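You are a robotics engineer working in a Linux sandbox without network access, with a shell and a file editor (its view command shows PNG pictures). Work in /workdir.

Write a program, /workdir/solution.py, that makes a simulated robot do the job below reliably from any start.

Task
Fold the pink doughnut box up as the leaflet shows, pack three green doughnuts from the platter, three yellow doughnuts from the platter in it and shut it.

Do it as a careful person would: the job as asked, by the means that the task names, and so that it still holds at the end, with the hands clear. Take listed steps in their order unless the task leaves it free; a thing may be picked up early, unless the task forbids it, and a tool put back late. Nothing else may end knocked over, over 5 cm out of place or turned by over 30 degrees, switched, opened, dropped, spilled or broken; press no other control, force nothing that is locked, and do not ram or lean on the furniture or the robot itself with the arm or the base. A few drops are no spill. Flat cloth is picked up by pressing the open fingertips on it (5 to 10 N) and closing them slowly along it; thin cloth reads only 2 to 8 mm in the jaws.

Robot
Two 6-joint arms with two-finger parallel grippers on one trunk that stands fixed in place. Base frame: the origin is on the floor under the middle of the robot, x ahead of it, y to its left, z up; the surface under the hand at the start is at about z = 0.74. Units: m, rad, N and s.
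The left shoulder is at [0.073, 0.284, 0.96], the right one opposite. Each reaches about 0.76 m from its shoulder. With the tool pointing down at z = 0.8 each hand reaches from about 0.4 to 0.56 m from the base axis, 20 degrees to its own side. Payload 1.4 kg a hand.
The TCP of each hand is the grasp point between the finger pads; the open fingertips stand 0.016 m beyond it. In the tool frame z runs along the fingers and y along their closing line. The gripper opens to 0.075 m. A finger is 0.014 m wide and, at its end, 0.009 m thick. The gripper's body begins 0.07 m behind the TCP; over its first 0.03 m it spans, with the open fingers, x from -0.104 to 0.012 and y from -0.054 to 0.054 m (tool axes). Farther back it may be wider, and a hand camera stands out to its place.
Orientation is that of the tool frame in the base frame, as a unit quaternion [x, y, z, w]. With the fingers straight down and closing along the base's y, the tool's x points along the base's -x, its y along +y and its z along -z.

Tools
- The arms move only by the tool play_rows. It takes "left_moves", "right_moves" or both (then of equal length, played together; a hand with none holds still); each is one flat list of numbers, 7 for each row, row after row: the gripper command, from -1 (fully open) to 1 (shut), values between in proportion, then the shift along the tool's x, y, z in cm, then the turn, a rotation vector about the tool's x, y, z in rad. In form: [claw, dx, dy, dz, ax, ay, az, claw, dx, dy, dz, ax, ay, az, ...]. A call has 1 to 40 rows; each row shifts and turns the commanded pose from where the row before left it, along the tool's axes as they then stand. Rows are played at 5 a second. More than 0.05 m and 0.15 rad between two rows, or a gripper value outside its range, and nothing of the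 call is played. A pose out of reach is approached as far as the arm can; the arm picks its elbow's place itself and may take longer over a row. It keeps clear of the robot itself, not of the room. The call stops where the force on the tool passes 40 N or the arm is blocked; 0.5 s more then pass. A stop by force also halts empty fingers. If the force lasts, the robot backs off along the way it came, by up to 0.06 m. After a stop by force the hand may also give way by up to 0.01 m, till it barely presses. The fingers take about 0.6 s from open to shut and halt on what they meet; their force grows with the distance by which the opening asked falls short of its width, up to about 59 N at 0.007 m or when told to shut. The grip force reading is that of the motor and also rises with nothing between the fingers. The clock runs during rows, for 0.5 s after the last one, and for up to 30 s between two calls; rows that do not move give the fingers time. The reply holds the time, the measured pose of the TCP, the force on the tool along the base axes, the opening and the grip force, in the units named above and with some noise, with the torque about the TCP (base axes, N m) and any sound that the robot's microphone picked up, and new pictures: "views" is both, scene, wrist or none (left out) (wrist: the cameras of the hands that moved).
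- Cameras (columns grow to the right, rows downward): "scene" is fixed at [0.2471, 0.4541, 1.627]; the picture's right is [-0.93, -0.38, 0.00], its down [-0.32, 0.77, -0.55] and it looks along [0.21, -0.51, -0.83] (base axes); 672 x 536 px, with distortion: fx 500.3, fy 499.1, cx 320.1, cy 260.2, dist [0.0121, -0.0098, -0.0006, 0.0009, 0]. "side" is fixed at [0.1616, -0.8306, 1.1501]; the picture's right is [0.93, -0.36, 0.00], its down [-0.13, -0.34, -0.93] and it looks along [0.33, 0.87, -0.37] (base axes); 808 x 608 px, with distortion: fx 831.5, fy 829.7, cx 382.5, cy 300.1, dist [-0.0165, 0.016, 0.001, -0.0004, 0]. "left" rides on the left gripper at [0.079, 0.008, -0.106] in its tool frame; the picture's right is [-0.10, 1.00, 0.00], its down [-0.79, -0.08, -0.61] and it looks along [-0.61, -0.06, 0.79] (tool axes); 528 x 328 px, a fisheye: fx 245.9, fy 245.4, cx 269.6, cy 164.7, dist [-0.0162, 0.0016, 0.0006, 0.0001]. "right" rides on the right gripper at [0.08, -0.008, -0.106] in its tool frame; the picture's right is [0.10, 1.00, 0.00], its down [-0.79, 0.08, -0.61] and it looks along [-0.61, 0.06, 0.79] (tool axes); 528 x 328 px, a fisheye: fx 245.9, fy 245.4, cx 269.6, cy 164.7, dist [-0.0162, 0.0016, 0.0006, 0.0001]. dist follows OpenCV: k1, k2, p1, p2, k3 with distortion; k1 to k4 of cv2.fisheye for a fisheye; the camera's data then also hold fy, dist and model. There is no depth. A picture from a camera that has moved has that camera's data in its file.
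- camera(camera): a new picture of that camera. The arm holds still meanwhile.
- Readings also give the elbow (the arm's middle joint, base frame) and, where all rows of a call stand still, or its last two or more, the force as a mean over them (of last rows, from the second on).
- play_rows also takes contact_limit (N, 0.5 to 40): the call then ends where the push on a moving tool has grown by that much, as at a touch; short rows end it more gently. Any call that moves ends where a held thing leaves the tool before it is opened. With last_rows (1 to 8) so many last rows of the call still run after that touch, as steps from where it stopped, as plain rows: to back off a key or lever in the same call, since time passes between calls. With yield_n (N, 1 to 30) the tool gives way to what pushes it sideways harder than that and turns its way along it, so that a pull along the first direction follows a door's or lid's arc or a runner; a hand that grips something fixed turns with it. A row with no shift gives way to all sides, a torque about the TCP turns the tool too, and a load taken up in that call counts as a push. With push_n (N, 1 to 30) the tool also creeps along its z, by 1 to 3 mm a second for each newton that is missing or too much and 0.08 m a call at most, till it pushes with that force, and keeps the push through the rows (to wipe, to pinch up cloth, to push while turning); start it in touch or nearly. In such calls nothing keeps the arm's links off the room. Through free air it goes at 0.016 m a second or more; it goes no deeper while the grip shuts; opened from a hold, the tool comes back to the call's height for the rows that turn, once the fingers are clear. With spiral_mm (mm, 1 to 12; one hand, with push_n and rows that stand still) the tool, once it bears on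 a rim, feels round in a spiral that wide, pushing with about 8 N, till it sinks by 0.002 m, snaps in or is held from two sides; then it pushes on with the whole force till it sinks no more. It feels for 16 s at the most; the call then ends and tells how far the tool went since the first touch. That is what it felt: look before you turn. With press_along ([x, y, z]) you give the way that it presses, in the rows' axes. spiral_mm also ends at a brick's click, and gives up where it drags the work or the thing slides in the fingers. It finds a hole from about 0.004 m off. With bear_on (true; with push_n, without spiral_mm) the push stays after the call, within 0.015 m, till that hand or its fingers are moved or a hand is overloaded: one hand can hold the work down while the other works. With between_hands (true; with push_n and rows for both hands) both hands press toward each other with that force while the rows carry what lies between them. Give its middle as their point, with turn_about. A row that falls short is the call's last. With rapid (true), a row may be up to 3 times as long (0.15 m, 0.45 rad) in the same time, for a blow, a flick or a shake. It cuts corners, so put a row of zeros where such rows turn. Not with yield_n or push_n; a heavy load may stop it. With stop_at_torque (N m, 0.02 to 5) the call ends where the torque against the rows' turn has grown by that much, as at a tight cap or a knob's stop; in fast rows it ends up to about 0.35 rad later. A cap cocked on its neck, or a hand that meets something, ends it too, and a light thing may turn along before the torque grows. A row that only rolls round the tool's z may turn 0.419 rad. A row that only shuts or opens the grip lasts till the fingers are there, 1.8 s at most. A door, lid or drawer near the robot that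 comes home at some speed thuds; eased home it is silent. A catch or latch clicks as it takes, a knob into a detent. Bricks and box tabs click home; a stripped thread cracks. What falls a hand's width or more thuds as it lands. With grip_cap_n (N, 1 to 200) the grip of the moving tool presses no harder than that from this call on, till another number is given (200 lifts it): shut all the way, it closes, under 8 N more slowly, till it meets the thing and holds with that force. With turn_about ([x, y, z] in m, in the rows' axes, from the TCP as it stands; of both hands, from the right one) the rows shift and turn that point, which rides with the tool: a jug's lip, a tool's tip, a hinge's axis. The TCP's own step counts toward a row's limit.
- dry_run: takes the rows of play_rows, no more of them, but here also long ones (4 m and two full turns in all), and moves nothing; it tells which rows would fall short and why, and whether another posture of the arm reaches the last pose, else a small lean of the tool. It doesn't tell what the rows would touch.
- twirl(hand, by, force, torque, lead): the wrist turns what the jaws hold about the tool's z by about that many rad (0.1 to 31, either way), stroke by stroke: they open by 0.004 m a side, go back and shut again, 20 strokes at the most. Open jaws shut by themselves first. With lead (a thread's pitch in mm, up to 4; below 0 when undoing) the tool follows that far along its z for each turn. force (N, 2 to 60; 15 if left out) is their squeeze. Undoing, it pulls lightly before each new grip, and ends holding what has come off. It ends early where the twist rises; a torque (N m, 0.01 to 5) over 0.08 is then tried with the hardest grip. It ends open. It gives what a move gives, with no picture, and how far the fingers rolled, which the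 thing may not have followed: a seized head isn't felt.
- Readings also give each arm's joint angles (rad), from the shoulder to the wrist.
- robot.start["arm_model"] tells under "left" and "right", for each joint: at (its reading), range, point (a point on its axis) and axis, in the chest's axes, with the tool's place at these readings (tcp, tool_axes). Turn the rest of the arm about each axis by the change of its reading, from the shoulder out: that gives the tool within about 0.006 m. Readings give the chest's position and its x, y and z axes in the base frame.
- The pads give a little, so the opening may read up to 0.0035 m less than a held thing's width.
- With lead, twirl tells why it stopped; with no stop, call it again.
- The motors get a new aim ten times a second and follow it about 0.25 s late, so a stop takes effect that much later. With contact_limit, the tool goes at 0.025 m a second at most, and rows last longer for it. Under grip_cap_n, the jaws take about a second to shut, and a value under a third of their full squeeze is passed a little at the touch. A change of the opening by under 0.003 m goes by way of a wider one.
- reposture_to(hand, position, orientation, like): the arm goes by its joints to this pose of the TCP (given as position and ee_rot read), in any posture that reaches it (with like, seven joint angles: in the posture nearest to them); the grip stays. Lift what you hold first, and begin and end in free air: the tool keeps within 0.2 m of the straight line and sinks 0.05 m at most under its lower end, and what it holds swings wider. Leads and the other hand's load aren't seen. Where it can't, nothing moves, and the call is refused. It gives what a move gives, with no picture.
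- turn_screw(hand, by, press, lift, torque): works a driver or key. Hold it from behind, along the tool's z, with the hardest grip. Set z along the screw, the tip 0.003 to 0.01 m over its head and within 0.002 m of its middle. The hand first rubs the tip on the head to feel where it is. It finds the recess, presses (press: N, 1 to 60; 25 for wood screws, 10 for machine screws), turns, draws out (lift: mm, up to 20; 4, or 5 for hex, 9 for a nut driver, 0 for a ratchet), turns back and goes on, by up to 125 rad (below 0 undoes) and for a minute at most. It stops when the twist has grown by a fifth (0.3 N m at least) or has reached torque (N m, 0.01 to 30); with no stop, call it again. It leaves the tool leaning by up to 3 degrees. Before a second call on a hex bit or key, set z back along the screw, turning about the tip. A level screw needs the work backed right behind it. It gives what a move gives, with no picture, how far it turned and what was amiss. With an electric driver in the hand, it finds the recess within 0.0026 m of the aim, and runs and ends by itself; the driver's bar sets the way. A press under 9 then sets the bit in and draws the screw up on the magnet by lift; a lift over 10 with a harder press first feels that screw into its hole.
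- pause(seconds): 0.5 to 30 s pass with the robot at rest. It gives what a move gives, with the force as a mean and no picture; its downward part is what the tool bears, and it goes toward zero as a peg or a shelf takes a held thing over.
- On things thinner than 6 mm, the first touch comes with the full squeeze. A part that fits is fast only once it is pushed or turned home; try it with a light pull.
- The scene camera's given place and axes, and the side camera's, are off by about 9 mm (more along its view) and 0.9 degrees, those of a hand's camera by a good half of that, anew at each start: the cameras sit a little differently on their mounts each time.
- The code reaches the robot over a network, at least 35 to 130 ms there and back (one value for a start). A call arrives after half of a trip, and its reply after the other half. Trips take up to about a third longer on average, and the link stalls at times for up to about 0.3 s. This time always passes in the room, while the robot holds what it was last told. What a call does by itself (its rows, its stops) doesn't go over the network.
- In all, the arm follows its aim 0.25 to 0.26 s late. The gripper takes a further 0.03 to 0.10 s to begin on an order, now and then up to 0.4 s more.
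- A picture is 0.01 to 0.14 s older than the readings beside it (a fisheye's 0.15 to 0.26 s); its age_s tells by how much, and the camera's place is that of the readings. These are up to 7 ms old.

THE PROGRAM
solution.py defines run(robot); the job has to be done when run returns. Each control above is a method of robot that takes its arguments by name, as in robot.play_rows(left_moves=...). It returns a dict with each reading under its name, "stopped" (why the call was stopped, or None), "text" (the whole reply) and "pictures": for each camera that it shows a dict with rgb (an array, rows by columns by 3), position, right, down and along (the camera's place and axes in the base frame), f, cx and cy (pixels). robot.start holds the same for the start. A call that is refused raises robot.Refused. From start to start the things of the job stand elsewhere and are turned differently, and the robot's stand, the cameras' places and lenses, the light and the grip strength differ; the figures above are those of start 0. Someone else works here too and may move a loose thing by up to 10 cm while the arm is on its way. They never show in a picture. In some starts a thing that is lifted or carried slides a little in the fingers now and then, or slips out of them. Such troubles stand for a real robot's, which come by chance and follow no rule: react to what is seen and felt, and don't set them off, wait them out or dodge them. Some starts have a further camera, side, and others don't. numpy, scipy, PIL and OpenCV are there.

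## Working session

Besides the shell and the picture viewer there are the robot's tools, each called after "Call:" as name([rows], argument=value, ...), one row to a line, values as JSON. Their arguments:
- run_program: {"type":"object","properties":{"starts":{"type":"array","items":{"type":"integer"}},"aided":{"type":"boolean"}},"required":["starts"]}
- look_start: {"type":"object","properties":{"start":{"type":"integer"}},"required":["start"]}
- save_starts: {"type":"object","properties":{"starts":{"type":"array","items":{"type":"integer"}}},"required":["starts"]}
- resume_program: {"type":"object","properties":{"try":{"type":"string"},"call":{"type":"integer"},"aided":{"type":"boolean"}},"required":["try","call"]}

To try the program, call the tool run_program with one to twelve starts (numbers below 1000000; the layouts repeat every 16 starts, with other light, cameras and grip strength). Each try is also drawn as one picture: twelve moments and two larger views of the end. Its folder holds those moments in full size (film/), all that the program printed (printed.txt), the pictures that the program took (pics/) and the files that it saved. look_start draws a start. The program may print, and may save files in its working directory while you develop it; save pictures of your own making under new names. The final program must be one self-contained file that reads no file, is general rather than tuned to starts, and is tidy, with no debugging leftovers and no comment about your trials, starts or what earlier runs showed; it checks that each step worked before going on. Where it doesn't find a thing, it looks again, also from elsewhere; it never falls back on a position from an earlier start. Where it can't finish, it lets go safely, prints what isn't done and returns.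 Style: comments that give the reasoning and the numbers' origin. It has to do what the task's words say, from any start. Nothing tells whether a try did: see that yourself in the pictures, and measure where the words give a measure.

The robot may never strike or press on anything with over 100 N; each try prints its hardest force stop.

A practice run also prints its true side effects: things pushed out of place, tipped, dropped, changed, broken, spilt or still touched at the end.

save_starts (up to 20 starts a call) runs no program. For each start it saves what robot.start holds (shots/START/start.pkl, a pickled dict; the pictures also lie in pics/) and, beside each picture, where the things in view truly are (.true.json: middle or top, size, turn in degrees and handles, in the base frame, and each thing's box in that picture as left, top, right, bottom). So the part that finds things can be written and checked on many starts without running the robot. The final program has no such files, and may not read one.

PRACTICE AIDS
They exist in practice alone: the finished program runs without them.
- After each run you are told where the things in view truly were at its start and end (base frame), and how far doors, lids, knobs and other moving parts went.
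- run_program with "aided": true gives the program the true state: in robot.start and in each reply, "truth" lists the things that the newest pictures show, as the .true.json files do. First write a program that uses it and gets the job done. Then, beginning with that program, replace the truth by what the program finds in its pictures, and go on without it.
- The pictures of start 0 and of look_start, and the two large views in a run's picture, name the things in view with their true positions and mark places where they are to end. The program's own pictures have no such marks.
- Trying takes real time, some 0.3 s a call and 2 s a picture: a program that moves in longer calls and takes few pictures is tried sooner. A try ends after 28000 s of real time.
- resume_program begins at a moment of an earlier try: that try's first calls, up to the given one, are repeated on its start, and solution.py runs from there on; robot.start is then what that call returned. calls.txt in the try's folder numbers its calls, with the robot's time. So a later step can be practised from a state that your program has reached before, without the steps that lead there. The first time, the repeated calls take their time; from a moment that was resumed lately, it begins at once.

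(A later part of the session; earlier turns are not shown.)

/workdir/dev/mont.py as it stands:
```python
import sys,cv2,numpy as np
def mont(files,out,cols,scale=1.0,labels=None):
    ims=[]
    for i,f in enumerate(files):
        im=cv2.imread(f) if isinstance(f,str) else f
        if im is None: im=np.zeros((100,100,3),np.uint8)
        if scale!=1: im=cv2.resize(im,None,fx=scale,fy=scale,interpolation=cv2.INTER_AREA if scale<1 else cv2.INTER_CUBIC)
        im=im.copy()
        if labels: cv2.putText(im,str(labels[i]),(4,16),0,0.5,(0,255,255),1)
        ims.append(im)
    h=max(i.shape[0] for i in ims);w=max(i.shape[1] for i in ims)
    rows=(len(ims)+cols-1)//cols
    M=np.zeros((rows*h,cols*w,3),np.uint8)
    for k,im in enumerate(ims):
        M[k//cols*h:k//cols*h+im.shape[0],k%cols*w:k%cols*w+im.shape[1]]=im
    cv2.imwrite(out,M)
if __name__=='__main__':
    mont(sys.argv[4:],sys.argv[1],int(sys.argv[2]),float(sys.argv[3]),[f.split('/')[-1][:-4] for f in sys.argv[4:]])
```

View /tmp/m.png

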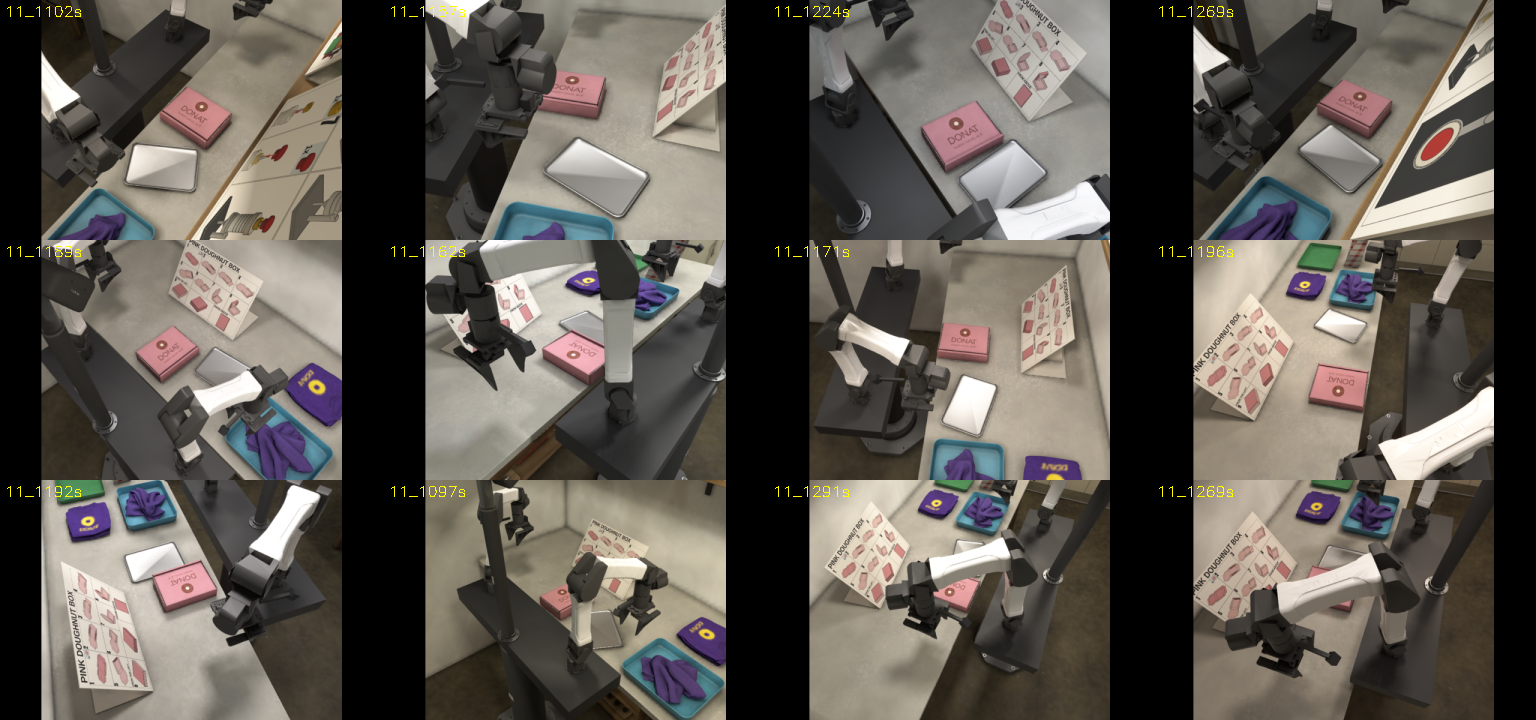

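```bash
cd /workdir && ls runs/106_start1077 runs/106_start1077/film; for s in 1077 1080 1083; do ls runs/106_start$s/pics | grep png | tail -4; tail -5 runs/106_start$s/printed.txt; done; echo; for d in runs/106_start*; do echo $d: $(tail -1 $d/printed.txt); done
```

```text
runs/106_start1077:
calls.txt
film
film.png
pics
printed.txt
solution.py

runs/106_start1077/film:
00_0s.png
01_49s.png
02_82s.png
03_126s.png
04_169s.png
05_251s.png
06_326s.png
07_455s.png
08_576s.png
09_800s.png
10_938s.png
11_1097s.png
329_right.png
330_right.png
346_left.png
350_left.png
The box is folded, holds three green and three yellow doughnuts, and is shut.
398_right.png
399_right.png
415_left.png
419_left.png
The box is folded, holds three green and three yellow doughnuts, and is shut.
383_right.png
384_right.png
400_left.png
404_left.png
The box is folded, holds three green and three yellow doughnuts, and is shut.

runs/106_start1058: The box is folded, holds three green and three yellow doughnuts, and is shut.
runs/106_start1060: The box is folded, holds three green and three yellow doughnuts, and is shut.
runs/106_start1062: The box is folded, holds three green and three yellow doughnuts, and is shut.
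runs/106_start1063: The box is folded, holds three green and three yellow doughnuts, and is shut.
runs/106_start1068: The box is folded, holds three green and three yellow doughnuts, and is shut.
runs/106_start1070: The box is folded, holds three green and three yellow doughnuts, and is shut.
runs/106_start1071: The box is folded, holds three green and three yellow doughnuts, and is shut.
runs/106_start1072: The box is folded, holds three green and three yellow doughnuts, and is shut.
runs/106_start1073: The box is folded, holds three green and three yellow doughnuts, and is shut.
runs/106_start1077: The box is folded, holds three green and three yellow doughnuts, and is shut.
runs/106_start1080: The box is folded, holds three green and three yellow doughnuts, and is shut.
runs/106_start1083: The box is folded, holds three green and three yellow doughnuts, and is shut.
```

```bash
cd /workdir && python3 dev/mont.py /tmp/m.png 3 1.0 runs/106_start1077/pics/346_left.png runs/106_start1080/pics/415_left.png runs/106_start1083/pics/400_left.png runs/106_start1077/pics/350_left.png runs/106_start1080/pics/419_left.png runs/106_start1083/pics/404_left.png
```

```text
(no output)
```

View /tmp/m.png

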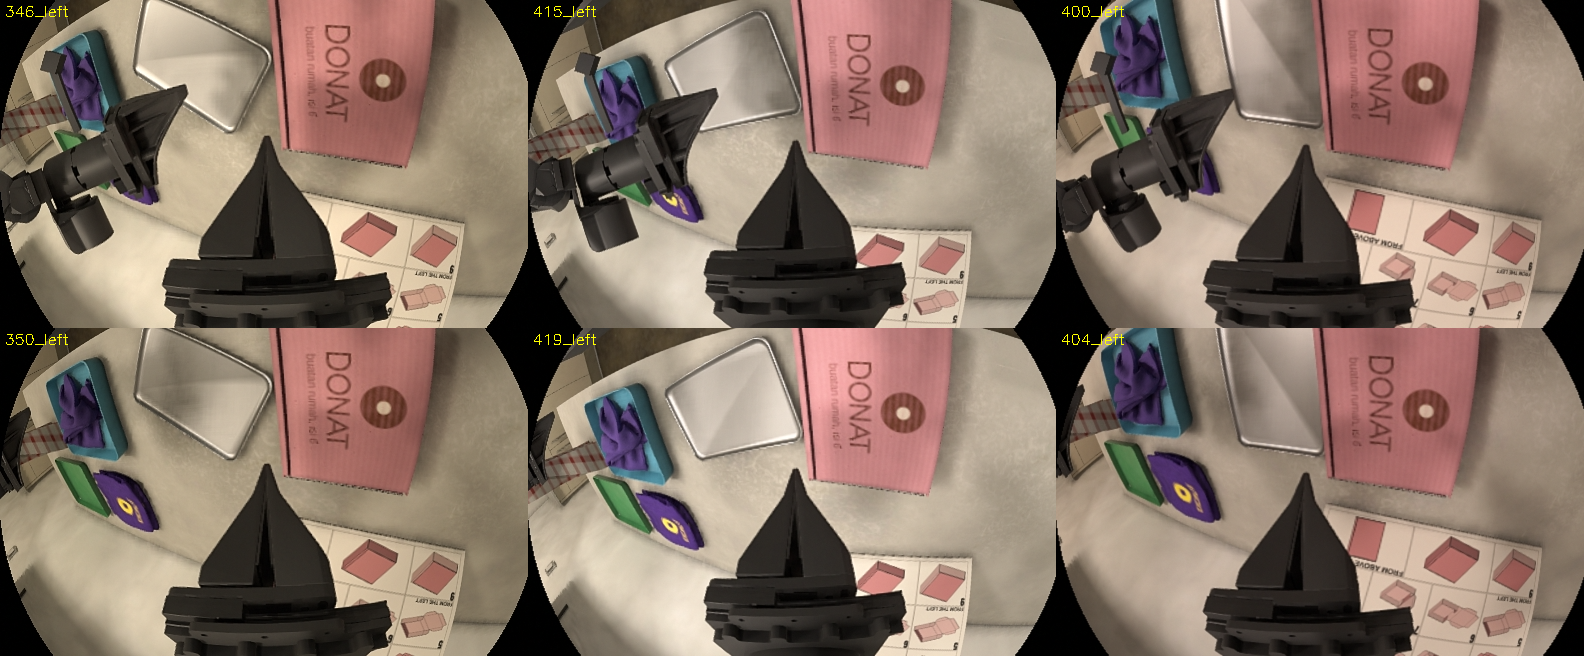

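View /workdir/runs/106_start1083/film.png

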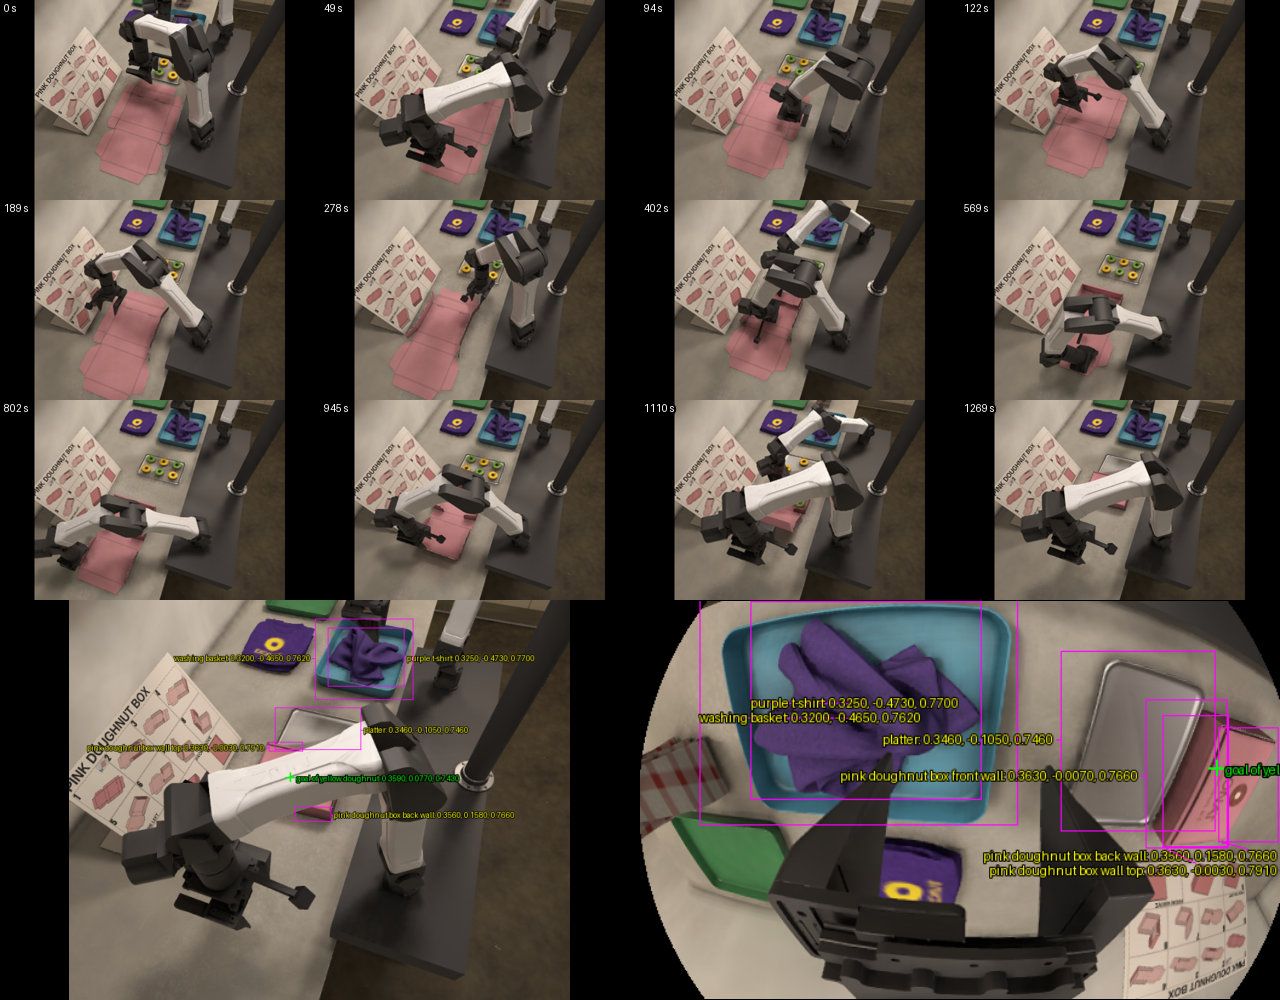

